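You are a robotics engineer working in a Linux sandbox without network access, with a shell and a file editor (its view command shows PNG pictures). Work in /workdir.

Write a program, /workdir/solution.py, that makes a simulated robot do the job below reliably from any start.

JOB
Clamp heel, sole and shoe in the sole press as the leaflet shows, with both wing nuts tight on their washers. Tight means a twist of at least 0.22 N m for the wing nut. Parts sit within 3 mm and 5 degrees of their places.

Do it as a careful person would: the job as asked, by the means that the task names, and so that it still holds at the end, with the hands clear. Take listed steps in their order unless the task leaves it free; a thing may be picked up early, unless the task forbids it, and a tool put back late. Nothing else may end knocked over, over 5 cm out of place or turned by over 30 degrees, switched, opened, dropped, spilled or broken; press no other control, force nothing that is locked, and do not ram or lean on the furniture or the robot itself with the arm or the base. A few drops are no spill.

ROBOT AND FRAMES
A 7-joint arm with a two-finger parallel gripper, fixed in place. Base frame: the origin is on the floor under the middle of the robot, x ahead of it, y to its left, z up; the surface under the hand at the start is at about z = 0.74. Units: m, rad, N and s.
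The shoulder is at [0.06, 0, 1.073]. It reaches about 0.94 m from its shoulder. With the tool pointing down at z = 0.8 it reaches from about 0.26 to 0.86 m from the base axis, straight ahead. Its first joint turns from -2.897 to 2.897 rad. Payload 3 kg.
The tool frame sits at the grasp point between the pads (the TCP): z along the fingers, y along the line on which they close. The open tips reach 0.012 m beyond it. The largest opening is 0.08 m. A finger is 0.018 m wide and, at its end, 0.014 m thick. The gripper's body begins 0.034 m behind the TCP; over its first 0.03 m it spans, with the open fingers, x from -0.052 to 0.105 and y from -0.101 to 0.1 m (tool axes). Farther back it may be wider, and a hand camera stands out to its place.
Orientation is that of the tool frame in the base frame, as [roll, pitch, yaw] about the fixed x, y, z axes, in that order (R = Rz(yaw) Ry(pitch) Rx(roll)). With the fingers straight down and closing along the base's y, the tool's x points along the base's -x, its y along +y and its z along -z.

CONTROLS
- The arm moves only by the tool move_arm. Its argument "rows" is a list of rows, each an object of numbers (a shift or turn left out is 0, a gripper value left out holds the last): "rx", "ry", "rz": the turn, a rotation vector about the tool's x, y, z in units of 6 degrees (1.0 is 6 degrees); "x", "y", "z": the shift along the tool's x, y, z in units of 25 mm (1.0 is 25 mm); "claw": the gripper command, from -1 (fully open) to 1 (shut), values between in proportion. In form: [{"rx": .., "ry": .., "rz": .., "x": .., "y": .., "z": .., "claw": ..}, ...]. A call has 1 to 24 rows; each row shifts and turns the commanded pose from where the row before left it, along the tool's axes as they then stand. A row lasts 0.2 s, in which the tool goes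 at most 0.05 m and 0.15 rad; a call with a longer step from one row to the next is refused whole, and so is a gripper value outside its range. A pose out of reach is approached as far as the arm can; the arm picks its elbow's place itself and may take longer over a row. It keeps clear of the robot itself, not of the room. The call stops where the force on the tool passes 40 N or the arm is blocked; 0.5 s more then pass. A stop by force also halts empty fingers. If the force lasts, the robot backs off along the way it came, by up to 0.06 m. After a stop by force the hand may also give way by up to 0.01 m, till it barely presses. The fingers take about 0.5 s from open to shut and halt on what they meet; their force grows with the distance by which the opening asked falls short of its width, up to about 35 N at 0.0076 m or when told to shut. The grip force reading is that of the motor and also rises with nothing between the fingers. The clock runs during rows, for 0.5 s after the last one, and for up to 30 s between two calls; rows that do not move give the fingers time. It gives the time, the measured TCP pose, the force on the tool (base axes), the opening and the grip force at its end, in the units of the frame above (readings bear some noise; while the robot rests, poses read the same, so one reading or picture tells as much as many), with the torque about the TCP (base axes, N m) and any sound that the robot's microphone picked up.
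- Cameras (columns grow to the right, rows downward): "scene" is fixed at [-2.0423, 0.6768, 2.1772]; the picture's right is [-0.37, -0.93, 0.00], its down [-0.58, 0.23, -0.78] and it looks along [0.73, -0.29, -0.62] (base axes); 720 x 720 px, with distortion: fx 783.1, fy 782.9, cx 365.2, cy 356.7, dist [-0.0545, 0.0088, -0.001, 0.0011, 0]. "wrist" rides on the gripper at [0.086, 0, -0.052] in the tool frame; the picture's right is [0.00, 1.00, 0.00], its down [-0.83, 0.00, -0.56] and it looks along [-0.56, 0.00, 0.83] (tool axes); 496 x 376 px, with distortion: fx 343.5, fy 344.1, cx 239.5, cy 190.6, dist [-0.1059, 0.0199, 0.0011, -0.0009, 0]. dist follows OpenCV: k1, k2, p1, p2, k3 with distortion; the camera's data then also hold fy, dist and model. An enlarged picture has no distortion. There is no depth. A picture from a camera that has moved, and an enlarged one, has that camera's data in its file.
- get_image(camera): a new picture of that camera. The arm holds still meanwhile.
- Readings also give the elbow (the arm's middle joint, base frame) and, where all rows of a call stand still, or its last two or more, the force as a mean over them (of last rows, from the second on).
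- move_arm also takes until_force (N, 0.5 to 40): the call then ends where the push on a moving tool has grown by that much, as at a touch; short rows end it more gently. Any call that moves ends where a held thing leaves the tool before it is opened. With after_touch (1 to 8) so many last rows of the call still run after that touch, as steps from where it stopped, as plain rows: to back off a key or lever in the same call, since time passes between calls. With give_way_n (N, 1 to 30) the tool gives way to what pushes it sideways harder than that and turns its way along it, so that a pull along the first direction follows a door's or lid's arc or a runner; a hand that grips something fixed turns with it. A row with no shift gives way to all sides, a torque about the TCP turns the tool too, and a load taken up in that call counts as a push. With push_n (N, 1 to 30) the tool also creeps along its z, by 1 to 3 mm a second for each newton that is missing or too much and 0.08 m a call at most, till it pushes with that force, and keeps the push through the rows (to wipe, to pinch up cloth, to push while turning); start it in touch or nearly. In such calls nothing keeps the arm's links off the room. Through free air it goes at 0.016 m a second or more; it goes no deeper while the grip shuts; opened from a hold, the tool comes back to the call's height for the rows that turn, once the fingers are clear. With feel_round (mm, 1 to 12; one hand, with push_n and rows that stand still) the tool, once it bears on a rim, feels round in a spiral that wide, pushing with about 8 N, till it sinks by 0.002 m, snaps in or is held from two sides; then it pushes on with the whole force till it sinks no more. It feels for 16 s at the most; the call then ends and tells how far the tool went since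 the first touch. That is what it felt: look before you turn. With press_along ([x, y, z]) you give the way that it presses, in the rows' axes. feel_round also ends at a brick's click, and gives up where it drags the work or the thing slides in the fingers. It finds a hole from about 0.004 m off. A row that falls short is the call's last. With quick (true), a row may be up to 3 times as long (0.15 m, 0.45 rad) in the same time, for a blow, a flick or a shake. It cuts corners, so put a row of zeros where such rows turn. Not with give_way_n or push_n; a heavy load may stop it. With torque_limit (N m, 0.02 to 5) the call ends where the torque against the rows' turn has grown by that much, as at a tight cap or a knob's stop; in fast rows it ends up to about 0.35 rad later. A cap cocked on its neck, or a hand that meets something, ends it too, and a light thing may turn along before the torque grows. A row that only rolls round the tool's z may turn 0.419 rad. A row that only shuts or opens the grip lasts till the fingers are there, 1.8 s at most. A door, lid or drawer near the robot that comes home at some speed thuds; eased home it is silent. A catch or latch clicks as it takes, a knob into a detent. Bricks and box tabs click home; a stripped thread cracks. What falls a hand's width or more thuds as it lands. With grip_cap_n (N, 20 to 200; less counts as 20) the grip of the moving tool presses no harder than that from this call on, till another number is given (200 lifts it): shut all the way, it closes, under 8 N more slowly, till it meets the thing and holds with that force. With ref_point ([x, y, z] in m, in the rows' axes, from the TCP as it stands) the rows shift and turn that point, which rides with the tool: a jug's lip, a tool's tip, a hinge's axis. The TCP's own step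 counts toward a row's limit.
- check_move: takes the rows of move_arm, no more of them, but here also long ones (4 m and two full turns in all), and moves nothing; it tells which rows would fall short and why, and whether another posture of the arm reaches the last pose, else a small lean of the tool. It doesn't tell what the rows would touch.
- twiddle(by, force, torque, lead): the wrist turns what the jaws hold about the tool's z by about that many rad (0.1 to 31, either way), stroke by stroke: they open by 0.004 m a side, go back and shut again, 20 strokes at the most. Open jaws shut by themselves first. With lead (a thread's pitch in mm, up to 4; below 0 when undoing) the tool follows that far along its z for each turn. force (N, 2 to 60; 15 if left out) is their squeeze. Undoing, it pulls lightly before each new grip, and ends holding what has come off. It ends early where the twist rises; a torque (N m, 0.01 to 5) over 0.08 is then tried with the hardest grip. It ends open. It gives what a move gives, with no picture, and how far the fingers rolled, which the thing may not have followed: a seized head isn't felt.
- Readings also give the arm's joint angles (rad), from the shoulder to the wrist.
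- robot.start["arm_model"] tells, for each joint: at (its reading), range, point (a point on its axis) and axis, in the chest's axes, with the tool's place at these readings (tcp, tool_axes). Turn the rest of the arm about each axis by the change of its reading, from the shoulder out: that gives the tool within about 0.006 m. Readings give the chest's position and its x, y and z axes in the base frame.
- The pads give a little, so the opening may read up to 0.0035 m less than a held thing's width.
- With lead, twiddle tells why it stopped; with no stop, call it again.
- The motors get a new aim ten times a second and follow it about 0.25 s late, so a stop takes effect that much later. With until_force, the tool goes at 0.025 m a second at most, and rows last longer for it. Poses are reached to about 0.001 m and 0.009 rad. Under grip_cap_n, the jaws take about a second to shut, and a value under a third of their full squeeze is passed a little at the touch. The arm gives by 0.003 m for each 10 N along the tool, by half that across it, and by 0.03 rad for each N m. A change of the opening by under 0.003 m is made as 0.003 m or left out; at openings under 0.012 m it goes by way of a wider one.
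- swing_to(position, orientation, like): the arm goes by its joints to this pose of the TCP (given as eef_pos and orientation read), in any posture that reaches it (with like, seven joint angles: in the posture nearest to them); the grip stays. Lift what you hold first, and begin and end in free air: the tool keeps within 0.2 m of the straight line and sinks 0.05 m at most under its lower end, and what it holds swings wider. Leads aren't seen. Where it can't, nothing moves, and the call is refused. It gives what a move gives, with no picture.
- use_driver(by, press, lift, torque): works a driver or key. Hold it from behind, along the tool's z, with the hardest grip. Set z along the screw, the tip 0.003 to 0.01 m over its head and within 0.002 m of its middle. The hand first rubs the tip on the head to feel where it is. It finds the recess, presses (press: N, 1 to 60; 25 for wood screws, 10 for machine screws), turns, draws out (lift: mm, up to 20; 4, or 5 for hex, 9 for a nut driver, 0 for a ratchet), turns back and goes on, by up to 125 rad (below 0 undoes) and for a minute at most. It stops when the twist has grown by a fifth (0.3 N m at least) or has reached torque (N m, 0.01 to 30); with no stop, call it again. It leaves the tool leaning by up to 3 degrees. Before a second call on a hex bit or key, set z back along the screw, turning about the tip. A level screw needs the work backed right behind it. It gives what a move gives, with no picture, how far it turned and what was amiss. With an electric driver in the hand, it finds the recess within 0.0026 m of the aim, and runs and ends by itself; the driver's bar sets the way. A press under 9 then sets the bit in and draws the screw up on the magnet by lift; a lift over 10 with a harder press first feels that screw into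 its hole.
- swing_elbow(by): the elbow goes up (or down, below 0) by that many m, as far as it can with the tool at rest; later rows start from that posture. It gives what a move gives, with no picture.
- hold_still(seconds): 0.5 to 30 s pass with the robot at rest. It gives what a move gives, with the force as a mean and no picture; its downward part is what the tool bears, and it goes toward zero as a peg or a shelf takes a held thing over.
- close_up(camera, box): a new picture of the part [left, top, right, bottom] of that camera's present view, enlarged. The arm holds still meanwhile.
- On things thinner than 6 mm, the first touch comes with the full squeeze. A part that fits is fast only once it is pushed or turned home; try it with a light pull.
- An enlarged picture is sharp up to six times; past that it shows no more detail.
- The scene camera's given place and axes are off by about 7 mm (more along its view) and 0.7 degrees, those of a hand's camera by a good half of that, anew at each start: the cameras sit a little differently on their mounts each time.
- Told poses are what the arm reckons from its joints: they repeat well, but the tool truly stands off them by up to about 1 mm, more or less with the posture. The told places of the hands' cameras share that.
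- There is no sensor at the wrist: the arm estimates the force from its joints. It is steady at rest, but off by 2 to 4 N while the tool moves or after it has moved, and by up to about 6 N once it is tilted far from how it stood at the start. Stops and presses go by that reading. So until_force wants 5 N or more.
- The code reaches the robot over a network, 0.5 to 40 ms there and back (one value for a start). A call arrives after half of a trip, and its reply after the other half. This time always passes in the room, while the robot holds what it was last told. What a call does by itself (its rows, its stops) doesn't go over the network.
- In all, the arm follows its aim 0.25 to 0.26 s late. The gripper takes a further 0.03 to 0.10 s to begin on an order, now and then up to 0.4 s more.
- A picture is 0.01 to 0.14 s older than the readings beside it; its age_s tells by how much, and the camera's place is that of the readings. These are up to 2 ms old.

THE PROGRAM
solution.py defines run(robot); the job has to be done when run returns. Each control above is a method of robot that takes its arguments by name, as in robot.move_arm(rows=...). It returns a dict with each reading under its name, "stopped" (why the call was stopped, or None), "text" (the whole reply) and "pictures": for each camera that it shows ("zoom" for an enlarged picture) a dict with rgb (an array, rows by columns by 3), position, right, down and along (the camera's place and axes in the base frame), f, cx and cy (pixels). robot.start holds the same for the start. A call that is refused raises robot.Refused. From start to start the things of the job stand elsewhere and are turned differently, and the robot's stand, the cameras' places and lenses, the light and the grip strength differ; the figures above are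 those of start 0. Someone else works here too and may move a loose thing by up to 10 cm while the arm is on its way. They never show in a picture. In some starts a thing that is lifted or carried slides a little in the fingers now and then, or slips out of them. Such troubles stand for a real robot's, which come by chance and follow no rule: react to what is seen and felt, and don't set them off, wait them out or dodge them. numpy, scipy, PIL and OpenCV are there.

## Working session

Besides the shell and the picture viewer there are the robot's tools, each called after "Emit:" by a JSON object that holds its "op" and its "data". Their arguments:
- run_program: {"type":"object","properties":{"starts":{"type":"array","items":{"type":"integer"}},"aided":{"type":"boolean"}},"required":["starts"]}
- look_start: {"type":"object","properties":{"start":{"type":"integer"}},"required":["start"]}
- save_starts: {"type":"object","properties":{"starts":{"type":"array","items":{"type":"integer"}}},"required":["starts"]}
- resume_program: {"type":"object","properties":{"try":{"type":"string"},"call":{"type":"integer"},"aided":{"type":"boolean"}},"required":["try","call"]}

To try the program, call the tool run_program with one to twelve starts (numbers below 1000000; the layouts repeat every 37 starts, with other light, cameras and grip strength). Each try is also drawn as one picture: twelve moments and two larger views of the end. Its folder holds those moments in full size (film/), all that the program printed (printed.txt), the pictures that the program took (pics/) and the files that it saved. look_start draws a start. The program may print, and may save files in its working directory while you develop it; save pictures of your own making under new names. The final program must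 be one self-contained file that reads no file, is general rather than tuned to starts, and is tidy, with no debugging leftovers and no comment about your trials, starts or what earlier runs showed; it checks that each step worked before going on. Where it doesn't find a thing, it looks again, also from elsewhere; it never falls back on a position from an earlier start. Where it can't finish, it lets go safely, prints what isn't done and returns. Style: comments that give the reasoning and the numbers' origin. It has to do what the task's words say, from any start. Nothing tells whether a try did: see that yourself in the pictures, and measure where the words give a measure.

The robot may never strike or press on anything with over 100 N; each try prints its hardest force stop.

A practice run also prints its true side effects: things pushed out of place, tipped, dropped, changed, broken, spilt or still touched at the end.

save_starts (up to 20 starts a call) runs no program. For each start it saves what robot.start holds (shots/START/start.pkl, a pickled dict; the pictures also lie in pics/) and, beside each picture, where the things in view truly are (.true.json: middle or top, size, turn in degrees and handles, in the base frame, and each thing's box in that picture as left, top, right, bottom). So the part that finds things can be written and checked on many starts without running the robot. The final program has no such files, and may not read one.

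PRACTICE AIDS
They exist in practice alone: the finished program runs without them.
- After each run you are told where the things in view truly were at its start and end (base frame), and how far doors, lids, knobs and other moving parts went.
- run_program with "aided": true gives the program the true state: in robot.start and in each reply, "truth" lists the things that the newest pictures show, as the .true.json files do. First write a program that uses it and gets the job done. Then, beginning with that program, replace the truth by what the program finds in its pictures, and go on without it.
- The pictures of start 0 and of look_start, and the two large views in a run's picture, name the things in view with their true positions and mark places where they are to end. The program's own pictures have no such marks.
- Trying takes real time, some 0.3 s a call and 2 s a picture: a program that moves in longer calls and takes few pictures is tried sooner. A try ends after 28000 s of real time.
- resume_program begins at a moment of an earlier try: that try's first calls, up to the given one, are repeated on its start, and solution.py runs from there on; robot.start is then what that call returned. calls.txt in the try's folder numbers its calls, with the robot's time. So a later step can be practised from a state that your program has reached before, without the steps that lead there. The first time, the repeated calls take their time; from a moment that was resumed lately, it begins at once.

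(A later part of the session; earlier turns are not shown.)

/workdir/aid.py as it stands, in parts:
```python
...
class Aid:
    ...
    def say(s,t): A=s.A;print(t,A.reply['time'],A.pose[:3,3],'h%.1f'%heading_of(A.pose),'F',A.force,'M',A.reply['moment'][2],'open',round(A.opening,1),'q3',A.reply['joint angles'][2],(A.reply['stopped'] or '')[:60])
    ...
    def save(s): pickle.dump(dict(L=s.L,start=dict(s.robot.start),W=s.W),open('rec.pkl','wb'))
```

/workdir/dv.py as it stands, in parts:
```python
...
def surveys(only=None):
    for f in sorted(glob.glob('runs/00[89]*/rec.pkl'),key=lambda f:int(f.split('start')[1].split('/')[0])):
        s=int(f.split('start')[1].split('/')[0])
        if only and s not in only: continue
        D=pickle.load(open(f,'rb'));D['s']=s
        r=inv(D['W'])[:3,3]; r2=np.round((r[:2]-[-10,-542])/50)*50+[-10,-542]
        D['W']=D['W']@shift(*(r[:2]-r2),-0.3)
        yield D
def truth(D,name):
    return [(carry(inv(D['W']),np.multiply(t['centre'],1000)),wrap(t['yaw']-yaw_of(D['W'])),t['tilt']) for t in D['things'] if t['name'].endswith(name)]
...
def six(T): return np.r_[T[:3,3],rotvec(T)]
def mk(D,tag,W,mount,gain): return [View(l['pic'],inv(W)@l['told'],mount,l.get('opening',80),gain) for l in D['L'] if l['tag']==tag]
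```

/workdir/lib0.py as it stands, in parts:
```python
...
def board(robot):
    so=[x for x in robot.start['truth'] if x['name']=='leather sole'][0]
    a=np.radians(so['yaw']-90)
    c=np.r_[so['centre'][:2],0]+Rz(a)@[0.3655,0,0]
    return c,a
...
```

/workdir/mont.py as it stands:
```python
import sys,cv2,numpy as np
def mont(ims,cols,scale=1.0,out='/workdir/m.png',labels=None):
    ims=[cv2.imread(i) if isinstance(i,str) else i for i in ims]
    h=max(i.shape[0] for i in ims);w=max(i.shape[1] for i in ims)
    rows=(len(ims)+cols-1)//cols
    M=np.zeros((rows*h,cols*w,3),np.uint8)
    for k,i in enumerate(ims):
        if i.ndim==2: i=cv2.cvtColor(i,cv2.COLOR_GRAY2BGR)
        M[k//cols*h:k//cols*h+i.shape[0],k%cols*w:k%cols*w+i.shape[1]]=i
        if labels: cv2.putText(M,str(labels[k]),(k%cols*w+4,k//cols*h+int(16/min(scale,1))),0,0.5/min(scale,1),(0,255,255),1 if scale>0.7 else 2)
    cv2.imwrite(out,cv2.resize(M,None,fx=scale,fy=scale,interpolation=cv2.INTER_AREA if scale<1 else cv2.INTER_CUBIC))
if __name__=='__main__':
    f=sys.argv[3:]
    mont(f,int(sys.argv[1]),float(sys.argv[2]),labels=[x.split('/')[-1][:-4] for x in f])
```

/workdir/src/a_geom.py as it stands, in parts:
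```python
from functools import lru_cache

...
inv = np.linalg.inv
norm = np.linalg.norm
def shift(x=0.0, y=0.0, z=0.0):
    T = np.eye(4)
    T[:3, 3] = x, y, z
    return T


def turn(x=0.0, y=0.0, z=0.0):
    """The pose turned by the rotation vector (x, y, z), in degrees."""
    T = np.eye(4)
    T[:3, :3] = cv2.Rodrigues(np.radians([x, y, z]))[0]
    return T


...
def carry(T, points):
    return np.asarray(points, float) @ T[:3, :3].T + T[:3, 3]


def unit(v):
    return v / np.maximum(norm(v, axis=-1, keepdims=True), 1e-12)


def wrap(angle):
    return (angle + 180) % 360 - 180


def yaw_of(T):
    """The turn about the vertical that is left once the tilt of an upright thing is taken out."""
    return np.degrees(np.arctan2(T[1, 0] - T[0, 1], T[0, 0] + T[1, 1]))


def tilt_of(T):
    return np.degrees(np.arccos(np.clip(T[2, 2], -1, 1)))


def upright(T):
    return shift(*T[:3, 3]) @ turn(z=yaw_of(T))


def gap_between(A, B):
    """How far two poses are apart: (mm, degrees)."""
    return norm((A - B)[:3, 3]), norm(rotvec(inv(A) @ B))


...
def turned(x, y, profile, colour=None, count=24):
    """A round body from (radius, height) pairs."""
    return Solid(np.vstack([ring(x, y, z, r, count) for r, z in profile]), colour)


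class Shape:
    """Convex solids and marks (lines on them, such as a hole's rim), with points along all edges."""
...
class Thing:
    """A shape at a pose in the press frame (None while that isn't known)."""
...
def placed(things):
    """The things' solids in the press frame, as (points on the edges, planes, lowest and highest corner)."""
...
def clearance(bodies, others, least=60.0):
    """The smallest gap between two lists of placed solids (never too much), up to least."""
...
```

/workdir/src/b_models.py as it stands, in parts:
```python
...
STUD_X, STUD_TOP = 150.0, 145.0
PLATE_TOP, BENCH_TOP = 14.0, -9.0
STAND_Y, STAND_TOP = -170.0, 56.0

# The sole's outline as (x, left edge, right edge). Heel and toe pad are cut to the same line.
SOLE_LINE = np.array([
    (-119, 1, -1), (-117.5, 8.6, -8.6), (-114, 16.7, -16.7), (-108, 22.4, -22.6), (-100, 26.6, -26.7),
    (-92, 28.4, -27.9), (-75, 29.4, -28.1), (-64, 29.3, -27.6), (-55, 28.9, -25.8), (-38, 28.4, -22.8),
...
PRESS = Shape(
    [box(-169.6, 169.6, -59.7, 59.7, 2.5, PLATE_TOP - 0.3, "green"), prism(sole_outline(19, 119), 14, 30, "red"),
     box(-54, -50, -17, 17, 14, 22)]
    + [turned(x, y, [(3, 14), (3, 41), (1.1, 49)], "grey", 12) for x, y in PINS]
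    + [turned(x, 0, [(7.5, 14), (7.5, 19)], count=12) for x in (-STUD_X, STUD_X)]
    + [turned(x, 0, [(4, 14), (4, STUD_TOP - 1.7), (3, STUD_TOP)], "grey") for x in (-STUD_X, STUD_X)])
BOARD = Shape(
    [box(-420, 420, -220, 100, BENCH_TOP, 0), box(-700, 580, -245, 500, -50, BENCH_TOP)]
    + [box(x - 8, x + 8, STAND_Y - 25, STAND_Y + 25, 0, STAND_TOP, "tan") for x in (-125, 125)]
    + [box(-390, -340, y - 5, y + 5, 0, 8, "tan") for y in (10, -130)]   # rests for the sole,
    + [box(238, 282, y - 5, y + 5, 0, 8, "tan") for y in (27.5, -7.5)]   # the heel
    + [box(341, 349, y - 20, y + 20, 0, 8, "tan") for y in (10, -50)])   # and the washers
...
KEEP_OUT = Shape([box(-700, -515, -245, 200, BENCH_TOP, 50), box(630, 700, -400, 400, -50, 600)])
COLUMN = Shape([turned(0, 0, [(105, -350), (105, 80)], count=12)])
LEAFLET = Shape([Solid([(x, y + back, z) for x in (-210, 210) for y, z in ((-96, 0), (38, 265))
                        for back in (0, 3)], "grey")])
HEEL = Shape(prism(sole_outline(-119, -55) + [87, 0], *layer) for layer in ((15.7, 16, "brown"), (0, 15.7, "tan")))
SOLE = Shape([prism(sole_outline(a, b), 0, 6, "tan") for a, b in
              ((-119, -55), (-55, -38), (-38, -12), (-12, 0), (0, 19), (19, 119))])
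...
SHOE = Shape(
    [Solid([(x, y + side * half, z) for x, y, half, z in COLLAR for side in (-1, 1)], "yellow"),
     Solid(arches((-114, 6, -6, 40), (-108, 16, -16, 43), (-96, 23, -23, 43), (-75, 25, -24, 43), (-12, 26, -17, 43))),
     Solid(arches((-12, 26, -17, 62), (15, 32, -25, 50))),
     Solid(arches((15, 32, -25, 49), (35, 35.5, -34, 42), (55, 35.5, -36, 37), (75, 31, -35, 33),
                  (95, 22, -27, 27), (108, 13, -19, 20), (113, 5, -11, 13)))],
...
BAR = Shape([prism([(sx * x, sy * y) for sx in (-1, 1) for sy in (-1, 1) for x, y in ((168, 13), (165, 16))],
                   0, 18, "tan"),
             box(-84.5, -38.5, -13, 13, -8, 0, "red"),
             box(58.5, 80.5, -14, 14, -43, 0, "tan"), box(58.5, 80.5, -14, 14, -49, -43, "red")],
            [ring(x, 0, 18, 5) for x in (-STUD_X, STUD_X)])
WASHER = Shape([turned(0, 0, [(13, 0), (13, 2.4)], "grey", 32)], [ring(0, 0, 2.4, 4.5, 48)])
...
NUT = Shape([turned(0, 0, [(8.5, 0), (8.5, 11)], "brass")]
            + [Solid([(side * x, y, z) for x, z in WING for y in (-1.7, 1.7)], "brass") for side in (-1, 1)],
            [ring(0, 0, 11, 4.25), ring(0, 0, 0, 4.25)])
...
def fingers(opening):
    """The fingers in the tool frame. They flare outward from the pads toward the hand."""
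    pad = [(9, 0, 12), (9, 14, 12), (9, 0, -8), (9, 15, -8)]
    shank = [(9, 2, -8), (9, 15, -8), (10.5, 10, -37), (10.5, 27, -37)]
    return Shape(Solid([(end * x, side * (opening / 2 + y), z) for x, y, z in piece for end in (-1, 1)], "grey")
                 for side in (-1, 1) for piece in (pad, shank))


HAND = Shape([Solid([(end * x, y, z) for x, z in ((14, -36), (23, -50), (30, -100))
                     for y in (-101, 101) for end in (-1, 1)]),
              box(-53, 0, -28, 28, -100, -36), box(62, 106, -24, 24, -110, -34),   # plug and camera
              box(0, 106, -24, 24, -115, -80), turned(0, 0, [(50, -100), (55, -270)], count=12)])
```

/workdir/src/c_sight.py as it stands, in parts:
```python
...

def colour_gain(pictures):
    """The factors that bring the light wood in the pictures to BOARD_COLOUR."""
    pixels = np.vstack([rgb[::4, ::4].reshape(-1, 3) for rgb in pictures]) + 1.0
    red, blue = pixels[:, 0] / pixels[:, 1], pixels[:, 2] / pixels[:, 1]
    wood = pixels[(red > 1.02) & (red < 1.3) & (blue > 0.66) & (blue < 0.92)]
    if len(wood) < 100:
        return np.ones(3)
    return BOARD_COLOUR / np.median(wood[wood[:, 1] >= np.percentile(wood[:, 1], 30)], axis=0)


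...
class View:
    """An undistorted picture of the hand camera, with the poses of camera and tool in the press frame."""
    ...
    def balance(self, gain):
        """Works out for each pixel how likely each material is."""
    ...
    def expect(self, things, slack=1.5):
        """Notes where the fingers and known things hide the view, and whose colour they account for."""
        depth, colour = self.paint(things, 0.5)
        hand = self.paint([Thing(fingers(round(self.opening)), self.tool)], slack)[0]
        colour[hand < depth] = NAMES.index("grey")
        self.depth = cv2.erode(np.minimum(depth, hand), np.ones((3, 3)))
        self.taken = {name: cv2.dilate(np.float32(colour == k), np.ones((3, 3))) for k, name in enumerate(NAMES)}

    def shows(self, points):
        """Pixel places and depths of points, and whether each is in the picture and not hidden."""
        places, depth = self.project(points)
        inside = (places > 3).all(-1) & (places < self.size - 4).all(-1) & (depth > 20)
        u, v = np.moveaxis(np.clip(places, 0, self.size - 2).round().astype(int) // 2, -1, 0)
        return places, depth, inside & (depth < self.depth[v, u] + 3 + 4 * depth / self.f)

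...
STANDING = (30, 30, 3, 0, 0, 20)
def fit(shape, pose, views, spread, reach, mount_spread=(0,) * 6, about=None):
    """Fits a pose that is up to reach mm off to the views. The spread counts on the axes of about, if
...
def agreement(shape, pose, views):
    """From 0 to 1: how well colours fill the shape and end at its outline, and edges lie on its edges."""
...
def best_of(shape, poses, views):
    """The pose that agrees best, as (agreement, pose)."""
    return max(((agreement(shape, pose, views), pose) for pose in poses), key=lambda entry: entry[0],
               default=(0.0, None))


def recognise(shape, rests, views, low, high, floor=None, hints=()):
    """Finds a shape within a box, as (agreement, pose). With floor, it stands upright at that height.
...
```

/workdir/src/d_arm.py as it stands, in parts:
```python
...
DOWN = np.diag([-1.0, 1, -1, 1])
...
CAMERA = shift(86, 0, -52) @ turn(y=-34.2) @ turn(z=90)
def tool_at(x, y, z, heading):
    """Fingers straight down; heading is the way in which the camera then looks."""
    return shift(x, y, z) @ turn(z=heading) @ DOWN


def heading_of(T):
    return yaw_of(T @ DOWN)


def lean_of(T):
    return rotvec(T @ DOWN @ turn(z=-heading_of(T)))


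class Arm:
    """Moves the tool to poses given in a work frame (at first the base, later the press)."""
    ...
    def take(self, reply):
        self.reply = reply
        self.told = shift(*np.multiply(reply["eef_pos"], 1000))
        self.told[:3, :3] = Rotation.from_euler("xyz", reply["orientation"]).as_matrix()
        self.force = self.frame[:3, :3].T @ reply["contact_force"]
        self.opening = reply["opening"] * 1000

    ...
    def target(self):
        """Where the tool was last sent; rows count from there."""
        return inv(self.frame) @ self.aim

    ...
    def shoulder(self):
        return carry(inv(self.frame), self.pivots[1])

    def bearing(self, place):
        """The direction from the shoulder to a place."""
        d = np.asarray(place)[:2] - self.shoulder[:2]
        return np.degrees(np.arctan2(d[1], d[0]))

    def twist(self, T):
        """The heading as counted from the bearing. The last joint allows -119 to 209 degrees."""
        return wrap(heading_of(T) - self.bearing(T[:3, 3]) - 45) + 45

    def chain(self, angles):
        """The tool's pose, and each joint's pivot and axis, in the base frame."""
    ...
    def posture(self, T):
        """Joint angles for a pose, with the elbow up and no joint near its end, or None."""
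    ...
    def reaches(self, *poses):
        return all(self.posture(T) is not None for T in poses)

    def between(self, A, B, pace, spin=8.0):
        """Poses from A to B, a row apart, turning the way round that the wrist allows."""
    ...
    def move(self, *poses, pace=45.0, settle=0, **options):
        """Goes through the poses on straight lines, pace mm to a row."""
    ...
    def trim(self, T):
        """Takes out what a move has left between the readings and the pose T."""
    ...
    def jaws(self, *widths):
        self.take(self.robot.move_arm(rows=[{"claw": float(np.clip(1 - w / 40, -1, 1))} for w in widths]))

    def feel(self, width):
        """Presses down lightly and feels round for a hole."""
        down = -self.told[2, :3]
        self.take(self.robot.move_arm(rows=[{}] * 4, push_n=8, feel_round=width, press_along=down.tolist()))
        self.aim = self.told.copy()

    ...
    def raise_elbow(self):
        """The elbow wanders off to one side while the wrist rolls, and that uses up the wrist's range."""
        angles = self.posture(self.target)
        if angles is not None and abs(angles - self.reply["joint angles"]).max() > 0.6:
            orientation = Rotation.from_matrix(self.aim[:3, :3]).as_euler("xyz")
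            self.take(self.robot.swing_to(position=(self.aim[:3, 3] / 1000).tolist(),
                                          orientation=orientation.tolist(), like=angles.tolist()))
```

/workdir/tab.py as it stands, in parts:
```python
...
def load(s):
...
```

```bash
cd /workdir && cat > src/e_plan.py <<'E'
from c_sight import *
from d_arm import *
# ---------------------------------------------------------------- the parts and how they can be held

# A grip is a pair of contacts, width apart along the y of its frame. The tool may pitch about that
# line, and the contacts lie ahead mm beyond the TCP. Up to a pitch of exact, it will do for fitting
# the part into the press; other grips only serve to set a part down for a better one.
Grip = namedtuple("Grip", "frame width ahead pitch exact")
Grasp = namedtuple("Grasp", "cost pose width exact by_tips opening")
HOVER = 55.0   # a grasp begins this far back along the fingers, where the camera sees the part well


class Part(Thing):
    """A loose thing with its place in the press and the ways in which it can lie about.

    It comes down from drop_in mm over its place, which clears pins or studs. Let go at a tilt of up
    to flop degrees, it rocks upright. For a part that spins, any turn about the vertical will do."""

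    def __init__(self, name, shape, goal, drop_in, grips, rests=(), flop=0, spins=False):
        super().__init__(shape)
        self.name, self.goal, self.drop_in, self.grips = name, goal, drop_in, grips
        self.rests, self.flop, self.spins = [np.eye(4), *rests], flop, spins
        self.fitted = False

    def is_in_place(self):
        """The limits leave room for the error of seeing within the 3 mm and 5 degrees allowed."""
        off = norm(self.middle - carry(self.goal, self.shape.middle))
        return off < 1.8 and (tilt_of(self.pose) < 7 if self.spins else gap_between(self.pose, self.goal)[1] < 2.8)


def parts_in_order():
    """The leaflet's order. Each place is on top of the part before."""
    across = turn(z=90)
    parts = [
        Part("heel", HEEL, shift(-87, 0, PLATE_TOP), 42,
             [Grip(shift(5, 0.6, 11), 57.5, 4, 40, 20), Grip(shift(0, 0, 11) @ across, 64, 4, 40, -1)]),
        Part("sole", SOLE, shift(0, 0, 30), 28, [Grip(shift(-15, 4.5, 3), 53, 5, 30, 20)]),
        # The shoe narrows upward and holds only low down, with the palm just over the last.
        Part("shoe", SHOE, shift(0, 0, 36), 22, [Grip(shift(-35, 3, 29), 46, 8.5, 20, 20)]),
        Part("bar", BAR, shift(0, 0, BAR_TOP - 18), 37,
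             [Grip(shift(5, 0, 9), 32, 3, 20, 20), Grip(shift(8, 0, 9) @ turn(x=90), 18, 2, 180, -1)],
             [turn(y=-12), turn(x=90), turn(x=-90)], flop=48)]
    ends = (("toe", STUD_X), ("heel", -STUD_X))
    parts += [Part(f"washer at the {end}", WASHER, shift(x, 0, BAR_TOP), 19,
                   [Grip(shift(z=1.7) @ turn(z=a), 26, 7.5, 30, 10) for a in range(0, 180, 20)],
                   [turn(x=25)], spins=True) for end, x in ends]
    parts += [Part(f"wing nut at the {end}", NUT, shift(x, 0, NUT_START), 9,
                   [Grip(shift(z=7), 17, 8, 40, 0), Grip(shift(z=14.5) @ across, 41.5, 5, 180, -1)],
                   [turn(x=35), turn(y=35), turn(y=19) @ turn(x=90), turn(y=-19) @ turn(x=90), turn(x=118)],
                   flop=21, spins=True) for end, x in ends]
    return parts


class Planner:
    """Finds grasps and ways for the hand among obstacles."""

    def __init__(self, arm, obstacles):
        self.arm, self.obstacles = arm, placed(obstacles)

    def finger_room(self, tool, *openings):
        return clearance(placed(Thing(fingers(round(opening)), tool) for opening in openings), self.obstacles, 6.0)

    def room(self, tool, opening, load=None, least=60.0):
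        """The room round hand, fingers and a load (given in the tool frame)."""
        things = [Thing(HAND, tool), Thing(fingers(round(opening)), tool)]
        return clearance(placed(things + ([Thing(load.shape, tool @ load.pose)] if load else [])), self.obstacles, least)

    def strain(self, tool, opening):
        """What it costs to have the hand at a pose and to draw it out again; infinite if it can't be."""
        lean = norm(lean_of(tool))
        if lean > 85 or carry(tool, HAND.corners)[:, 2].min() < BENCH_TOP + 3:
            return np.inf
        room = clearance(placed([Thing(HAND, tool)]), self.obstacles, 12.0)
        hover = tool @ shift(z=-HOVER)
        way_out = [tool @ shift(z=-HOVER / 3), tool @ shift(z=-HOVER * 2 / 3)] + [shift(z=z) @ hover for z in (0, 30, 60, 90)]
        if room < 2.5 or any(self.room(T, opening, least=2.0) < 1.5 for T in way_out):
            return np.inf
        angles = self.arm.posture(tool)
        if angles is None or not self.arm.reaches(hover, shift(z=50) @ tool, shift(z=90) @ hover):
            return np.inf
        wrist = carry(inv(self.arm.frame), self.arm.chain(angles)[1][5])
        if clearance(placed([Thing(WRIST, shift(*wrist))]), self.obstacles, 6.0) < 5:
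            return np.inf
        return 0.1 * lean + 20 / room + 0.05 * max(0, abs(self.arm.twist(tool) - 45) - 115)

    def grasps(self, part):
        """All grasps that the part allows as it lies, cheapest first."""
        found, itself = [], placed([part])
        for grip, side, pitch, aside in ((grip, side, pitch, aside) for grip in part.grips for side in (0, 180)
                                         for pitch in range(-grip.pitch, grip.pitch + 1, 10)
                                         for aside in ((0,) if abs(pitch) <= grip.exact else (0, -4, 4))):
            line = part.pose @ grip.frame @ turn(z=side) @ turn(y=pitch) @ DOWN
            exact, tool = abs(pitch) <= grip.exact, line
            slope = np.degrees(np.arcsin(np.clip(line[2, 1], -1, 1)))
            if line[2, 2] > -0.6 or abs(slope) > 28:
                continue
            if not exact or abs(slope) > 16:   # level jaws let both fingertips reach the ground
                exact, tool = False, line @ turn(*(-slope * unit(np.cross([0, 1, 0], line[2, :3]))))
            for back in np.arange(grip.ahead, 11.6, 0.75):
                T = tool @ shift(aside, 0, -back)
                contacts = carry(inv(T) @ line, [(0, -grip.width / 2, 0), (0, grip.width / 2, 0)])
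                on_pad = min(12 - contacts[:, 2].max(), 9 - abs(contacts[:, 0]).max())
                if on_pad < 0.5:
                    break
                for spare in (18, 10):
                    opening = min(80, grip.width + spare)
                    room = self.finger_room(T, opening, grip.width)
                    if room > 0.1:
                        break
                if room > 0.1 and clearance(placed([Thing(HAND, T)]), itself, 1.0) > 0.3:
                    cost = self.strain(T, opening) + 8 / on_pad + 3 / (1 + room) + 0.05 * abs(pitch) * exact + 20 / spare
                    if cost < np.inf:
                        found.append(Grasp(cost, inv(part.pose) @ T, grip.width, exact, on_pad < 3 and room < 1.5, opening))
                    break
        return sorted(found, key=lambda grasp: grasp.cost)

    def release_cost(self, grasp, pose):
        """What it costs to let go at a pose. Fingertips that stand out below the part may land first."""
        tool = pose @ grasp.pose
        if carry(tool, HAND.corners)[:, 2].min() > 2:
            for short in (0, 2, 4.5):
                room = self.finger_room(shift(z=short) @ tool, grasp.width, grasp.width + 9)
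                if room > 0:
                    return short + 2 / (1 + room) + self.strain(tool, grasp.width + 9)
        return np.inf

    def goal_for(self, part, grasp):
        """The cheapest way to fit the part with a grasp, as (cost, pose)."""
        if not grasp.exact:
            return np.inf, None
        goals = [part.goal]
        if part.spins:   # a nut goes on with the wrist wound back, ready for the first turn
            twists = (180, 160) if part.shape is NUT else range(-30, 91, 30)
            goals = [part.goal @ turn(z=twist - self.arm.twist(part.goal @ grasp.pose)) for twist in twists]
        return min(((self.release_cost(grasp, goal), goal) for goal in goals), key=lambda entry: entry[0])

    def direct(self, part, grasps):
        """The best (grasp, goal) that takes the part straight to its place, or None."""
        least, best = np.inf, None
        for grasp in grasps:
            if grasp.cost + 2 < least:
                cost, goal = self.goal_for(part, grasp)
                if grasp.cost + cost < least:
                    least, best = grasp.cost + cost, (grasp, goal)
        return best

    def spots(self, part, perches):
        """Upright poses at which the part can be set down, each with a cost."""
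        if part.shape is BAR:
            return [(0, shift(0, STAND_Y, STAND_TOP) @ turn(z=yaw)) for yaw in (0, 180)]
        places = [(x, y, 0) for x in range(-370, 371, 37) for y in range(-180, 61, 30)]
        costs = [norm(part.middle - place) / 150 + abs(norm((place - self.arm.shoulder)[:2]) - 480) / 60 for place in places]
        spots, others = [], [body for body in self.obstacles if body[3][2] > 0.5]
        for cost, place in sorted(zip(costs, places)):
            for yaw in range(0, 360, 30):
                pose = shift(*place) @ turn(z=yaw)
                on_board = (abs(carry(pose, part.shape.corners)[:, :2] - [0, -60]) < [410, 150]).all()
                if on_board and len(spots) < 48 and clearance(placed([Thing(part.shape, pose)]), others, 31.0) > 30:
                    spots.append((cost, pose))
        return spots + [(cost, shift(*place) @ turn(z=yaw)) for cost, place in perches for yaw in range(0, 360, 20)]

    def detour(self, part, grasps, perches):
        """The best (grasp, pose) that sets the part down where a direct move can follow, or None."""
        options, base = [], part.shape.solids[0].corners
        for spot_cost, spot in self.spots(part, perches):
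            for grasp in grasps[:40]:
                away = unit(grasp.pose[:3, 2] * [1, 1, 0])
                edge = away * (base @ away).max()
                for tilt in np.linspace(0, part.flop, 7) if part.flop and grasp.pose[2, 2] > -0.85 else (0,):
                    pose = spot @ shift(*edge) @ turn(*(tilt * np.cross([0, 0, 1], away))) @ shift(*-edge)
                    cost = grasp.cost + spot_cost + 12 * (tilt / max(part.flop, 1)) ** 2
                    if carry(pose @ grasp.pose, HAND.corners)[:, 2].min() > 2:
                        options.append((cost + 0.1 * tilt_of(pose @ grasp.pose @ DOWN), cost, grasp, pose, spot))
        least, best, follows = np.inf, None, {}
        for bound, cost, grasp, pose, spot in sorted(options, key=lambda entry: entry[0])[:4000]:
            if bound + 2 >= least:
                break
            cost += self.release_cost(grasp, pose)
            if cost < least:
                if id(spot) not in follows:
                    there = copy(part)
                    there.pose = spot
                    follows[id(spot)] = self.direct(there, self.grasps(there)) is not None
                if follows[id(spot)]:
                    least, best = cost, (grasp, pose)
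        return best

    def route(self, start, goal, opening, load):
        """Poses that lead up from start, over all things on the way and down to goal. A load stays as
        low as it can, and goes round the front of the press if that is lower."""
        margin, routes = 18 if load else 28, []
        detours = [[]]
        if load:
            corners = [shift(0, -115 - T[1, 3], 0) @ T for T in (start, goal)]
            corners[1][2, 3] = corners[0][2, 3] = min(start[2, 3], goal[2, 3])
            detours += [corners[1:], corners] * self.arm.reaches(*corners)
        for detour in detours:
            path = [start]
            for T in detour + [goal]:
                path += self.arm.between(path[-1], T, 30)
            heights = []
            for T in path:
                z = max(T[2, 3], 330)
                while z > T[2, 3]:
                    spare = self.room(shift(z=z - T[2, 3]) @ T, opening, load, 150.0) - margin
                    if spare < 4:
                        break
                    z = max(T[2, 3], z - spare)
                heights.append(z)
            lifted = np.where(np.array(heights) > [T[2, 3] + 0.1 for T in path], heights, -np.inf)
            heights = np.max([heights, np.r_[lifted[1:], -np.inf], np.r_[-np.inf, lifted[:-1]]], axis=0)
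            heights = np.minimum(np.maximum.accumulate(heights), np.maximum.accumulate(heights[::-1])[::-1])
            routes.append(((heights + 20).sum(), [shift(z=z - T[2, 3]) @ T for z, T in zip(heights, path)]))
        return min(routes, key=lambda entry: entry[0])[1] + [goal]
E
cat > src/f_job.py <<'E'
from e_plan import *
# ---------------------------------------------------------------- the job

WORK_AREA = (-510, -250, BENCH_TOP), (575, 230, 170)
SURE = 0.62   # in close pictures true poses agree to 0.7 or more, look-alikes to under 0.6


class Mishap(Exception):
    """A step went wrong and may be tried again."""


class Stuck(Exception):
    """The job can't go on."""


class Eyes:
    """Keeps the picture of the scene, and moves the hand about in it."""

    def __init__(self, robot):
        self.robot, self.arm = robot, Arm(robot)
        self.lens = robot.start["pictures"]["wrist"]
        self.mount, self.gain = CAMERA, None
        self.fixtures, self.parts = [], parts_in_order()
        self.load = None   # what the hand holds, with its pose in the tool frame

    def things(self, but=None):
        return [thing for thing in self.fixtures + self.parts if thing is not but and thing.pose is not None]

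    def planner(self, but=None):
        return Planner(self.arm, self.things(but) + [Thing(KEEP_OUT, np.eye(4)), Thing(COLUMN, shift(*self.arm.shoulder))])

    def travel(self, goal, but=None):
        arm = self.arm
        path = self.planner(but).route(arm.target, goal, arm.opening, self.load)
        if not arm.move(*path, pace=31 if self.load else 45, settle=2):
            raise Mishap("the hand was stopped on its way")

    def snap(self, point=None, field=None):
        """A picture: whole, or enlarged to field mm across at a point."""
        size = np.array(self.lens["rgb"].shape[1::-1])
        middle = half = size / 2
        if point is not None:
            seen = carry(inv(self.arm.pose @ self.mount), point)
            flat, (k1, k2) = seen[:2] / seen[2], self.lens["dist"][:2]
            middle = flat * (1 + k1 * (flat @ flat) + k2 * (flat @ flat) ** 2) * self.lens["f"] + [self.lens["cx"], self.lens["cy"]]
            half = half * min(1, field / seen[2] * self.lens["f"] / size[0])
            middle = np.clip(middle, half, size - half)
        picture = self.robot.close_up(camera="wrist", box=np.r_[middle - half, middle + half].tolist())["pictures"]["zoom"]
        gain = colour_gain([picture["rgb"]]) if self.gain is None else self.gain
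        return View(picture, self.arm.pose, self.mount, self.arm.opening, gain)

    def viewpoint(self, point, distance, heading, slant):
        """The tool's pose when the camera looks at a point, toward heading and slant off the vertical."""
        return shift(*point) @ turn(z=heading) @ turn(y=-slant) @ DOWN @ turn(z=90) @ shift(z=-distance) @ inv(self.mount)

    def look(self, point, distance, field, sides):
        """Pictures of a point from several sides, each (heading from the point's bearing, slant), or
        from as near them as the arm gets."""
        views, planner = [], self.planner()
        changes = sorted(((h, s, d) for h in range(-60, 61, 20) for s in range(-30, 31, 10) for d in (0, 60)),
                         key=lambda change: abs(change[0]) + 1.5 * abs(change[1]) + change[2] / 2)
        for heading, slant in sides:
            for h, s, d in changes:
                T = self.viewpoint(point, distance + d, self.arm.bearing(point) + heading + h, slant + s)
                if T[2, 3] > 110 and planner.room(T, self.arm.opening) > 30 and self.arm.reaches(T):
                    self.travel(T)
                    views.append(self.snap(point, field))
                    if planner.room(T, self.arm.opening) > 55:
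                        self.arm.raise_elbow()
                    break
        return views

    def move_frame(self, T, views):
        self.arm.frame = self.arm.frame @ T
        for view in views:
            view.tool, view.camera = inv(T) @ view.tool, inv(T) @ view.camera

    def find_press(self):
        """Sweeps the camera over the bench, high above everything on it, until the press shows."""
        arm = self.arm
        arm.frame = shift(z=749)   # a 9 mm board on the bench
        arm.move(shift(z=max(0, 310 - arm.target[2, 3])) @ arm.target)
        ahead = arm.bearing(arm.pose[:3, 3])
        for reach, swing in ((reach, swing) for reach in (580, 450) for swing in (0, 30, -30, 60, -60, 90, -90)):
            point = carry(shift(*arm.shoulder[:2]) @ turn(z=ahead + swing), (reach, 0, 0))
            T = self.viewpoint(point, 560, ahead + swing, 12)
            if arm.reaches(T) and arm.move(T, settle=2):
                arm.raise_elbow()
                view = self.snap()
                view.expect([], slack=8)
                score, pose = recognise(PRESS, [np.eye(4)], [view], (-400, -900, 5), (1000, 900, 25), floor=0)
                if score > 0.45 and self.calibrate(pose):
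                    return
        raise Stuck("the press was not found")

    def calibrate(self, pose):
        """Fits the press and the camera's place on the hand to pictures from all round."""
        arm, views, before = self.arm, [], self.arm.frame
        self.move_frame(upright(pose), [])
        for x, field, heading, slant in ((0, 400, -70, 20), (-110, 260, 0, 5), (110, 260, 0, 40), (0, 400, 70, 20), (0, 400, 170, -25)):
            for change in (0, 10, 20, -10, -20, 30):
                T = self.viewpoint((x, 0, 12), 330 if x == 0 else 300, arm.bearing((0, 0)) + heading, slant + change)
                if T[2, 3] > 180 and arm.reaches(T):
                    arm.move(T, settle=2)
                    views.append(self.snap((x, 0, 12), field))
                    break
        gain = colour_gain([view.rgb for view in views])
        for view in views:
            view.balance(gain)
            view.expect([], slack=8)
        pose = np.eye(4)
        for reach in (16, 2):
            pose = fit(PRESS, pose, views, (20, 20, 10, 0, 0, 5), reach, mount_spread=(6, 6, 6, 1, 1, 1))
        if len(views) < 4 or agreement(PRESS, pose, views) < SURE:
            arm.frame = before
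            arm.move(shift(z=max(0, 310 - arm.target[2, 3])) @ arm.target)
            return False
        self.mount, self.gain = inv(views[0].tool) @ views[0].camera, gain
        self.move_frame(pose, [])
        self.fixtures = [Thing(PRESS, np.eye(4)), Thing(BOARD, np.eye(4))]
        return True

    def find_leaflet(self):
        """Until it is found, the leaflet is taken to stand right behind the board."""
        leaflet = Thing(LEAFLET, shift(0, 200, BENCH_TOP))
        self.fixtures.append(leaflet)
        views = []
        for side in ((0, 30), (25, 25), (-25, 25)):
            views += self.look((0, 190, 40), 520, 1000, [side])
            for view in views:
                view.expect(self.things(but=leaflet))
            score, pose = recognise(LEAFLET, [np.eye(4)], views, (-400, 110, 0), (400, 400, 250), BENCH_TOP, [leaflet.pose])
            if score > 0.55:
                leaflet.pose = pose
                return

    def survey(self, wanted, attempt=0):
        """Seeks parts in wide pictures of the whole work area; each attempt looks from another side."""
        side = ((0, 10), (30, 25), (-30, 25), (150, 5))[attempt % 4]
        points = [(x, -20, 0) for x in (-300, 0, 260, 400)][::1 if self.arm.pose[0, 3] < 0 else -1]
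        views = [view for point in points
                 for view in self.look(point, 470, 1000, [(side[0] + 90 - self.arm.bearing(point), side[1])])]
        for part in wanted:
            part.pose = None
        for part in sorted(wanted, key=lambda part: (part.shape is not SHOE, -part.shape.size)):
            for view in views:
                view.expect(self.things())
            score, pose = recognise(part.shape, part.rests, views, *WORK_AREA)
            part.pose = pose if score > 0.4 else None

    def refit_press(self, views, but=None):
        """The board lies loose and may have been pushed a little; this also takes out the arm's local error."""
        for view in views:
            held = [Thing(self.load.shape, view.tool @ self.load.pose)] if self.load else []
            view.expect(self.things(but)[1:] + held)
        self.move_frame(fit(PRESS, np.eye(4), views, (1.5, 1.5, 0.15, 0, 0, 0.1), 2), views)

    def inspect(self, part, attempt=0):
        """Looks closely at where the part is thought to be. True if it is there; else its pose becomes
        the best new guess, or None."""
        middle, size = part.middle, part.shape.size
        sides = [(-50 + 20 * (attempt % 3), 32), (10, 8), (65 + 20 * (attempt % 3), 32)]
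        views = self.look(middle, 250 + 0.42 * size, 1.25 * size + 60, sides[::1 if self.arm.twist(self.arm.pose) < 10 else -1])
        for view in views:
            view.expect(self.things(but=part))
        half = size / 2 + 35
        low, high = np.maximum(middle - half, WORK_AREA[0]), np.minimum(middle + half, WORK_AREA[1])
        score, pose = recognise(part.shape, part.rests, views, low, high, hints=[part.pose])
        part.pose = pose if score > 0.35 else None
        if score < SURE or norm(part.middle - middle) > 25 + size / 10:
            return False
        # What seems to lie nearly flat does lie flat; the fit is better for knowing that.
        if tilt_of(pose) < 4:
            flat = shift(*part.middle) @ turn(z=yaw_of(pose)) @ shift(*-part.shape.middle)
            flat = fit(part.shape, flat, views, STANDING, 2)
            if agreement(part.shape, flat, views) > score - 0.04:
                part.pose = flat
        self.views = views
        return True

    def locate(self, part):
        for attempt in range(6):
            if part.pose is None:
                self.survey([other for other in self.parts if not other.fitted], attempt // 2)
            if part.pose is not None and self.inspect(part, attempt):
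                return
        raise Stuck(f"the {part.name} was not found")


class Hands(Eyes):
    """Brings parts to their places."""

    def holds(self, width):
        """Whether the fingers are on something that wide; the pads give by up to 3.5 mm."""
        return -5 < self.arm.opening - width < 3

    def lower(self, goal, pace, force=6):
        """Goes toward goal until it touches something, and tells how far short it is."""
        self.arm.move(goal, pace=pace, settle=1, until_force=force)
        return (self.arm.pose - goal)[2, 3]

    def pick(self, part, grasp):
        arm = self.arm
        arm.jaws(80)
        self.travel(part.pose @ grasp.pose @ shift(z=-HOVER))
        # Someone may have moved the part meanwhile. From here its place is also seen best.
        view = self.snap()
        view.expect(self.things(but=part))
        pose = fit(part.shape, part.pose, [view], (1.5, 1.5, 0.2, 0, 0, 0.5), 3)
        if agreement(part.shape, pose, [view]) < 0.5:
            raise Mishap(f"the {part.name} is no longer where it was")
        part.pose, tool = pose, pose @ grasp.pose
        arm.jaws(grasp.opening)
        if self.lower(tool @ shift(z=-4), 5, force=8) > 3:
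            raise Mishap(f"the fingers met something at the {part.name}")
        arm.trim(tool @ shift(z=-4))
        # A part that barely stands off the ground is taken with the fingertips just clear of it.
        if self.lower(shift(z=-2 * grasp.by_tips) @ tool, 0.8) > 2 * grasp.by_tips + 2.5:
            raise Mishap(f"the fingers met something at the {part.name}")
        if arm.reply["stopped"]:
            arm.move(shift(z=0.4) @ arm.target)
        arm.jaws(*np.arange(grasp.opening - 4, grasp.width - 5, -4), 0)
        if not self.holds(grasp.width):
            raise Mishap(f"the fingers missed the {part.name}")
        self.source = part.pose
        self.load = Thing(part.shape, shift(z=(inv(arm.pose) @ tool)[2, 3]) @ inv(grasp.pose))
        lifted = shift(z=12) @ arm.target
        if not arm.move(lifted, pace=4, until_force=15) or not arm.move(lifted @ shift(z=-25), pace=12):
            raise Mishap(f"the {part.name} did not come up")

    def see_load(self, part, views):
        """Measures how the part sits in the fingers. It can slide along the pads and pivot between them."""
        if part.shape is SHOE:   # the hand hides the last, by which the shoe is known
            return
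        for view in views:
            view.expect([])
        riding = [copy(view) for view in views]
        for view in riding:
            view.camera = self.mount
        shape, held = part.shape, self.load.pose
        steady = fit(shape, held, riding, (1, 0.3, 0.3, 0.05, 0.1, 0.3), 2, about=np.eye(4))
        slid = [fit(shape, shift(z=z) @ held, riding, (6, 1, 6, 1, 10, 3), reach, about=np.eye(4))
                for z, reach in ((0, 2), (2, 2), (0, 6), (4, 10))]
        score, pose = best_of(shape, slid, riding)
        self.load.pose = pose if score > max(0.5, agreement(shape, steady, riding) + 0.05) else steady

    def put(self, part, grasp, pose, fitting):
        """Carries the held part to a pose and lowers it until it rests. The fingers stay shut."""
        arm = self.arm
        over = shift(z=part.drop_in if fitting else 12 - part.shape.corners[:, 2].min() / 3) @ pose
        views = []
        if fitting and part.spins:   # with the camera right over the stud, its place is seen best
            ahead = carry(turn(z=heading_of(pose @ grasp.pose)), (60, 0, 25))
            self.travel(shift(*ahead) @ over @ inv(self.load.pose), but=part)
            views.append(self.snap())
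        self.travel(shift(z=8) @ over @ inv(self.load.pose), but=part)
        if not self.holds(grasp.width):
            raise Mishap(f"the {part.name} slipped out")
        views.append(self.snap())
        self.see_load(part, views[-1:])
        if fitting:
            self.refit_press(views, but=part)
        tool = pose @ inv(self.load.pose)
        if gap_between(tool, pose @ grasp.pose)[1] > 3 and \
                self.planner(but=part).release_cost(grasp._replace(pose=inv(self.load.pose)), pose) == np.inf:
            raise Mishap(f"the {part.name} turned in the fingers")
        self.lower(over @ inv(self.load.pose), 4)
        arm.trim(over @ inv(self.load.pose))
        # On top of a pin or stud, a part stands this much too high, or more.
        too_high = 1.2 if fitting and part.shape is NUT else 6
        short = self.lower(shift(z=-2.5) @ tool, 1.5 if part.spins else 2.5) - 2.5
        for width in (3, 6) * fitting:
            if short > too_high:
                arm.feel(width)
                short = (arm.pose - tool)[2, 3]
        if short > too_high or not self.holds(grasp.width):
            raise Mishap(f"the {part.name} did not go down")
        part.pose = pose

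    def let_go(self, wide=False):
        """Opens slowly, so that a tilted part rolls down along the finger, and draws the hand out."""
        arm = self.arm
        arm.jaws(*np.minimum(np.arange(max(arm.opening - 4, 14), 84 if wide else max(arm.opening, 14) + 12, 3.5), 80))
        self.load = None
        arm.move(arm.target @ shift(z=-HOVER), pace=12)

    def recover(self, part, grasp):
        """After a mishap: a part that is still held goes back to where it came from."""
        arm = self.arm
        if self.load and self.holds(grasp.width):
            self.travel(shift(z=20) @ self.source @ inv(self.load.pose), but=part)
            self.lower(shift(z=-1) @ self.source @ inv(self.load.pose), 2)
        elif self.load:
            part.pose = None
        self.let_go()

    def bring(self, part, only_upright=False):
        """Looks, moves the part one step nearer its place, and looks again, until it is there."""
        for _ in range(10):
            grasp = None
            try:
                self.locate(part)
                if part.is_in_place() or (only_upright and tilt_of(part.pose) < 30):
                    return
                planner = self.planner(but=part)
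                grasps = planner.grasps(part)
                direct = planner.direct(part, grasps)
                perches = [(6, (x, 0, BAR_TOP)) for x in (0, 90)] if part.shape is NUT else []
                plan = direct or planner.detour(part, grasps, perches)
                if not plan:
                    raise Mishap(f"the {part.name} can't be taken as it lies")
                grasp, pose = plan
                self.pick(part, grasp)
                self.put(part, grasp, pose, bool(direct))
                if direct and part.shape is NUT:
                    self.start_thread(part)
                self.let_go(wide=tilt_of(pose) > 3)
                part.pose = upright(part.pose)
            except (Mishap, self.robot.Refused) as mishap:
                print(f"Trying again: {mishap}.")
                if grasp:
                    self.recover(part, grasp)
        raise Stuck(f"the {part.name} could not be fitted")
E
python - <<'E'
s=open('/workdir/src/b_models.py').read()
s=s.replace("STAND_Y, STAND_TOP = -170.0, 56.0\n","""STAND_Y, STAND_TOP = -170.0, 56.0
BAR_TOP = 132.8                      # with the bar lying on the shoe
NUT_START, NUT_SEAT = 142.8, 135.2   # a nut's underside when it is first on the stud, and on its washer
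PITCH = 1.25                         # of an M8 thread
""")
s+="WRIST = Shape([turned(0, 0, [(45, -70), (75, -30), (75, 30), (45, 70)], count=10)])   # round the sixth joint\n"
open('/workdir/src/b_models.py','w').write(s)
s=open('/workdir/src/a_geom.py').read()
s=s.replace("from functools import lru_cache","from collections import namedtuple\nfrom copy import copy\nfrom functools import lru_cache")
open('/workdir/src/a_geom.py','w').write(s)
E
cat tab.py
```

```text
import json,pickle,numpy as np
def load(s):
    t=json.load(open(f'shots/{s}/pics/000_scene.true.json'))['things']
    t2=json.load(open(f'shots/{s}/pics/000_wrist.true.json'))['things']
    for x in t2:
        if not any(y['centre']==x['centre'] for y in t): t.append(x)
    so=[x for x in t if x['name']=='leather sole'][0]
    yaw=so['yaw']-90
    a=np.radians(yaw);R=np.array([[np.cos(a),np.sin(a)],[-np.sin(a),np.cos(a)]])
    c=np.array(so['centre'][:2])+R.T@[0.3655,0]
    return t,c,yaw,R
if __name__=='__main__':
  for s in range(37):
    t,c,yaw,R=load(s)
    r=R@-c
    o=f'{s:2d} y{yaw:.0f} R({r[0]*1000:.0f},{r[1]*1000:.0f})'
    for nm,sh in (('heel block','H'),('small patent shoe','S'),('press bar','B'),('wing nut','N')):
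      for x in t:
        if x['name']!=nm: continue
        p=R@(np.array(x['centre'][:2])-c)*1000
        y=(x['yaw']-yaw+180)%360-180
        if sh=='S' and abs(p[0]+250)<2 and abs(p[1])<2: continue
        if sh=='B' and abs(p[0])<2.5 and abs(p[1]+110)<2.5: o+=' B:home';continue
        if sh=='H' and abs(p[0]-260)<2.5 and abs(p[1]-70)<2.5: o+=' H:home';continue
        o+=f" {sh}({p[0]:.0f},{p[1]:.0f},z{x['centre'][2]*1000-700:.0f},y{y:.0f}"+(f",t{x['tilt']}" if x['tilt'] else '')+')'
    print(o)
```

```bash
cd /workdir && cat > t5.py <<'E'
from dv import *
from f_job import *
import os
cal=pickle.load(open('cals2.pkl','rb'));I=np.eye(4)
class R: pass
def scene(D):
    W,m,g=cal[D['s']];r=R();r.start=D['start'];J=Hands(r);J.arm.frame=W;J.fixtures=[Thing(PRESS,I),Thing(BOARD,I)]
    f='/tmp/scene%d.pkl'%D['s']
    if not os.path.exists(f):
        top=mk(D,'top',W,m,g);lv=top+mk(D,'search',W,m,g)[1:]
        for v in lv: v.expect(J.things())
        a,L=recognise(LEAFLET,[I],lv,(-400,110,0),(400,400,250),BENCH_TOP,[shift(0,200,-9)]);print('leaflet',a,six(L))
        for p,n,tag,k in zip(J.parts,'block sole shoe bar washer washer nut nut'.split(),'block top shoe bar top top nut nut'.split(),(0,0,0,0,0,1,0,1)):
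            vs=mk(D,tag,W,m,g);vs=vs[2*k:2*k+2] if n=='nut' else vs
            for v in vs: v.expect(J.things())
            c=truth(D,n)[k][0];h=p.shape.size/2+15
            p.pose=shift(*c[:2],8) if n=='washer' else recognise(p.shape,p.rests,vs,c-h,c+h)[1]
            if tilt_of(p.pose)<4 or n=='sole': p.pose=upright(p.pose)
            if n in('sole','shoe'): p.pose[2,3]=8*(n=='sole')
        pickle.dump((L,[p.pose for p in J.parts]),open(f,'wb'))
    L,P=pickle.load(open(f,'rb'));J.fixtures.append(Thing(LEAFLET,L))
    for p,T in zip(J.parts,P): p.pose=T
    return J
def desc(J,T): return '(%.0f,%.0f,%.0f tw%.0f ln%.0f)'%(*T[:3,3],J.arm.twist(T),norm(lean_of(T)))
if __name__=='__main__':
  for D in surveys([int(a) for a in sys.argv[1:]]):
    J=scene(D);print('START',D['s'])
    for p,up in [(J.parts[3],1)]+[(p,0) for p in J.parts]:
        for k in range(3):
            if up and tilt_of(p.pose)<30: break
            t=time.time();pl=J.planner(p);G=pl.grasps(p);d=pl.direct(p,G);plan=d or pl.detour(p,G,[(6,(x,0,BAR_TOP)) for x in (0,90)] if p.shape is NUT else [])
            if not plan: print('  NOPLAN',p.name,len(G),six(p.pose));break
            g,T=plan;t1=time.time()-t;a=p.pose@g.pose;b=T@g.pose
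            path=pl.route(shift(z=37)@a,shift(z=p.drop_in+8)@b,g.width,Thing(p.shape,inv(g.pose)));Q=[J.arm.posture(x) for x in path]
            bad='UNREACH' if any(q is None for q in Q) else 'JUMP' if abs(np.diff(Q,axis=0)).max()>0.6 else ''
            if not d or bad or g.cost>12 or len(sys.argv)==2 or norm(lean_of(a))>3: print('  ',p.name[:6],'t%.0f'%tilt_of(p.pose),'direct' if d else 'detour t%.0f'%tilt_of(T),len(G),'c%.0f o%.0f %s'%(g.cost,g.opening,'tips'*int(g.by_tips)),desc(J,a),desc(J,b),'top%.0f'%max(x[2,3] for x in path),bad,'%.1f/%.1fs'%(t1,time.time()-t))
            p.pose=upright(T)
            if d: break
            p.pose[2,3]=min((0,56,BAR_TOP),key=lambda z:abs(z-p.pose[2,3]))
        if not up: p.pose=p.goal
E
export OMP_NUM_THREADS=1 OPENBLAS_NUM_THREADS=1; python t5.py 12
```

```text
leaflet 0.8478168348703927 [100.22 257.32  -6.71   0.     0.    -6.07]
START 12
   heel t0 direct 41 c10 o76  (259,14,24 tw202 ln0) (-82,1,29 tw78 ln0) top178  0.4/0.5s
   sole t0 direct 1 c14 o71  (-370,-72,19 tw140 ln20) (-12,4,41 tw85 ln20) top179  0.0/0.2s
   shoe t0 direct 7 c5 o64  (-253,-95,38 tw148 ln0) (-35,3,74 tw83 ln0) top200  0.1/0.1s
   bar t12 direct 4 c5 o50  (5,-129,48 tw86 ln12) (5,0,127 tw87 ln0) top181  0.1/0.1s
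   washer t0 direct 91 c5 o44  (345,10,17 tw19 ln0) (150,0,142 tw-30 ln0) top175  1.7/1.8s
   washer t0 direct 86 c5 o44  (345,-50,17 tw22 ln0) (-150,0,142 tw-30 ln0) top175  1.8/1.8s
   wing n t0 detour t0 49 c5 o60  (249,-219,20 tw101 ln10) (296,-151,19 tw64 ln10) top57  1.8/1.8s
   wing n t0 direct 54 c6 o35  (296,-150,15 tw153 ln0) (150,0,158 tw160 ln0) top178 UNREACH 0.7/0.8s
  NOPLAN wing nut at the heel 0 [301.84 116.83   3.98   5.39 153.09  91.28]
```

```bash
cd /workdir && cat > t6.py <<'E'
from t5 import *
D=next(surveys([12]));J=scene(D)
for p in J.parts[:6]: p.pose=p.goal
for p in J.parts[6:]:
    pl=J.planner(p);print(six(p.pose),carry(p.pose,p.shape.corners)[:,2].min(),p.pose[:3,:3])
    for gi,pitches in ((0,(0,)),(1,(-120,-100,100,120))):
      grip=p.grips[gi]
      for side in(0,180):
        for pitch in pitches:
            line=p.pose@grip.frame@turn(z=side)@turn(y=pitch)@DOWN
            if line[2,2]>-0.6: continue
            T=line@shift(z=-8)
            print(gi,side,pitch,desc(J,T),pl.finger_room(T,grip.width+18,grip.width),clearance(placed([Thing(HAND,T)]),pl.obstacles),pl.strain(T,40),J.arm.posture(T),J.arm.posture(shift(z=145)@T))
E
python t6.py
```

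```text
[ 248.62 -218.81    0.08    0.      0.     67.42] 0.08445120558284205 [[ 0.38 -0.92  0.  ]
 [ 0.92  0.38  0.  ]
 [ 0.    0.    1.  ]]
0 0 0 (249,-219,15 tw11 ln0) 3.084451205582841 13.408144603922636 inf None [ 0.21 -0.15 -0.    2.73 -0.    0.56 -0.19]
0 180 0 (249,-219,15 tw191 ln0) 3.084451205582841 13.408144603922608 inf None [ 0.21 -0.15 -0.    2.73  0.    0.56 -3.33]
[301.84 116.83   3.98   5.39 153.09  91.28] -8.727837735680959 [[-1.    0.04  0.06]
 [ 0.07  0.47  0.88]
 [ 0.01  0.88 -0.48]]
1 0 100 (303,132,5 tw198 ln18) -0.8039616520906474 -19.504863351625715 inf None [ 0.44  1.11 -0.01  0.72 -0.07  1.62 -3.43]
1 0 120 (303,129,5 tw198 ln2) 1.2738358716283926 -16.178131929318454 inf [ 0.4   0.99  0.    1.37  0.02  0.75 -3.47] [ 0.4   0.74  0.    1.43  0.02  0.95 -3.47]
1 180 -120 (303,129,5 tw18 ln2) 1.2738358716283926 -10.669785140998492 inf [ 0.4   1.    0.    1.37  0.02  0.75 -0.33] [ 0.4   0.74  0.    1.43  0.01  0.95 -0.32]
1 180 -100 (303,132,5 tw18 ln18) -0.8039616520906439 -24.72736502753463 inf None [ 0.44  1.11 -0.01  0.71 -0.07  1.63 -0.28]
```

```bash
cd /workdir && cat > solution.py <<'E'
import sys; sys.path.insert(0,"/workdir")
from aid import *
def run(robot):
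    S=Aid(robot);A=S.A;c=robot.start['pictures']['scene'];ims=[]
    eye=carry(inv(A.frame),np.multiply(c['position'],1000));P=np.array([-150,-60,260.])
    b=np.degrees(np.arctan2(*(P-eye)[1::-1]))
    S.up(300)
    for h in (b+90,b+180,b-90,b):
        T=tool_at(*P,h)
        if not A.reaches(T): continue
        S.swing(T);q=carry(A.told,[20,0,-70])/1000-c['position'];u=np.array([q@c['right'],q@c['down']])/(q@c['along'])*c['f']+[c['cx'],c['cy']]
        d=robot.close_up(camera='scene',box=[u[0]-60,u[1]-60,u[0]+60,u[1]+60]);S.L.append(dict(pic=d['pictures']['zoom'],told=A.told))
    # feel the underside of the hand with the toe stud
    A.jaws(0);S.swing(tool_at(150,0,260,180))
    for x,y in ((-50,0),(-44,0),(-36,0),(-28,0),(-22,0),(-44,25),(-44,-25),(-44,45),(-44,-45),(-24,70),(0,100),(0,92),(0,60),(24,70),(28,0),(50,0),(70,0),(90,0),(105,0),(112,0),(100,28),(100,-28)):
        T=tool_at(150,0,170,0 if x<0 else 180)@shift(-x,-y,0)
        if abs(wrap(heading_of(T)-heading_of(A.target)))>10: S.up(240);S.swing(shift(z=70)@T)
        A.move(T,shift(z=-50)@T,pace=30);A.move(shift(z=-125)@T,pace=4,until_force=6);print(x,y,'behind',round(145-A.pose[2,3],1),bool(A.reply['stopped']));S.up(170)
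    S.up(260);A.move(tool_at(-300,-60,260,-20));A.move(tool_at(300,-60,260,200));S.say('drift');print(A.reply['joint angles'])
    A.take(robot.swing_elbow(by=0.3));S.say('elbow');print(A.reply['joint angles'])
    S.save()
E
```

```text
(no output)
```

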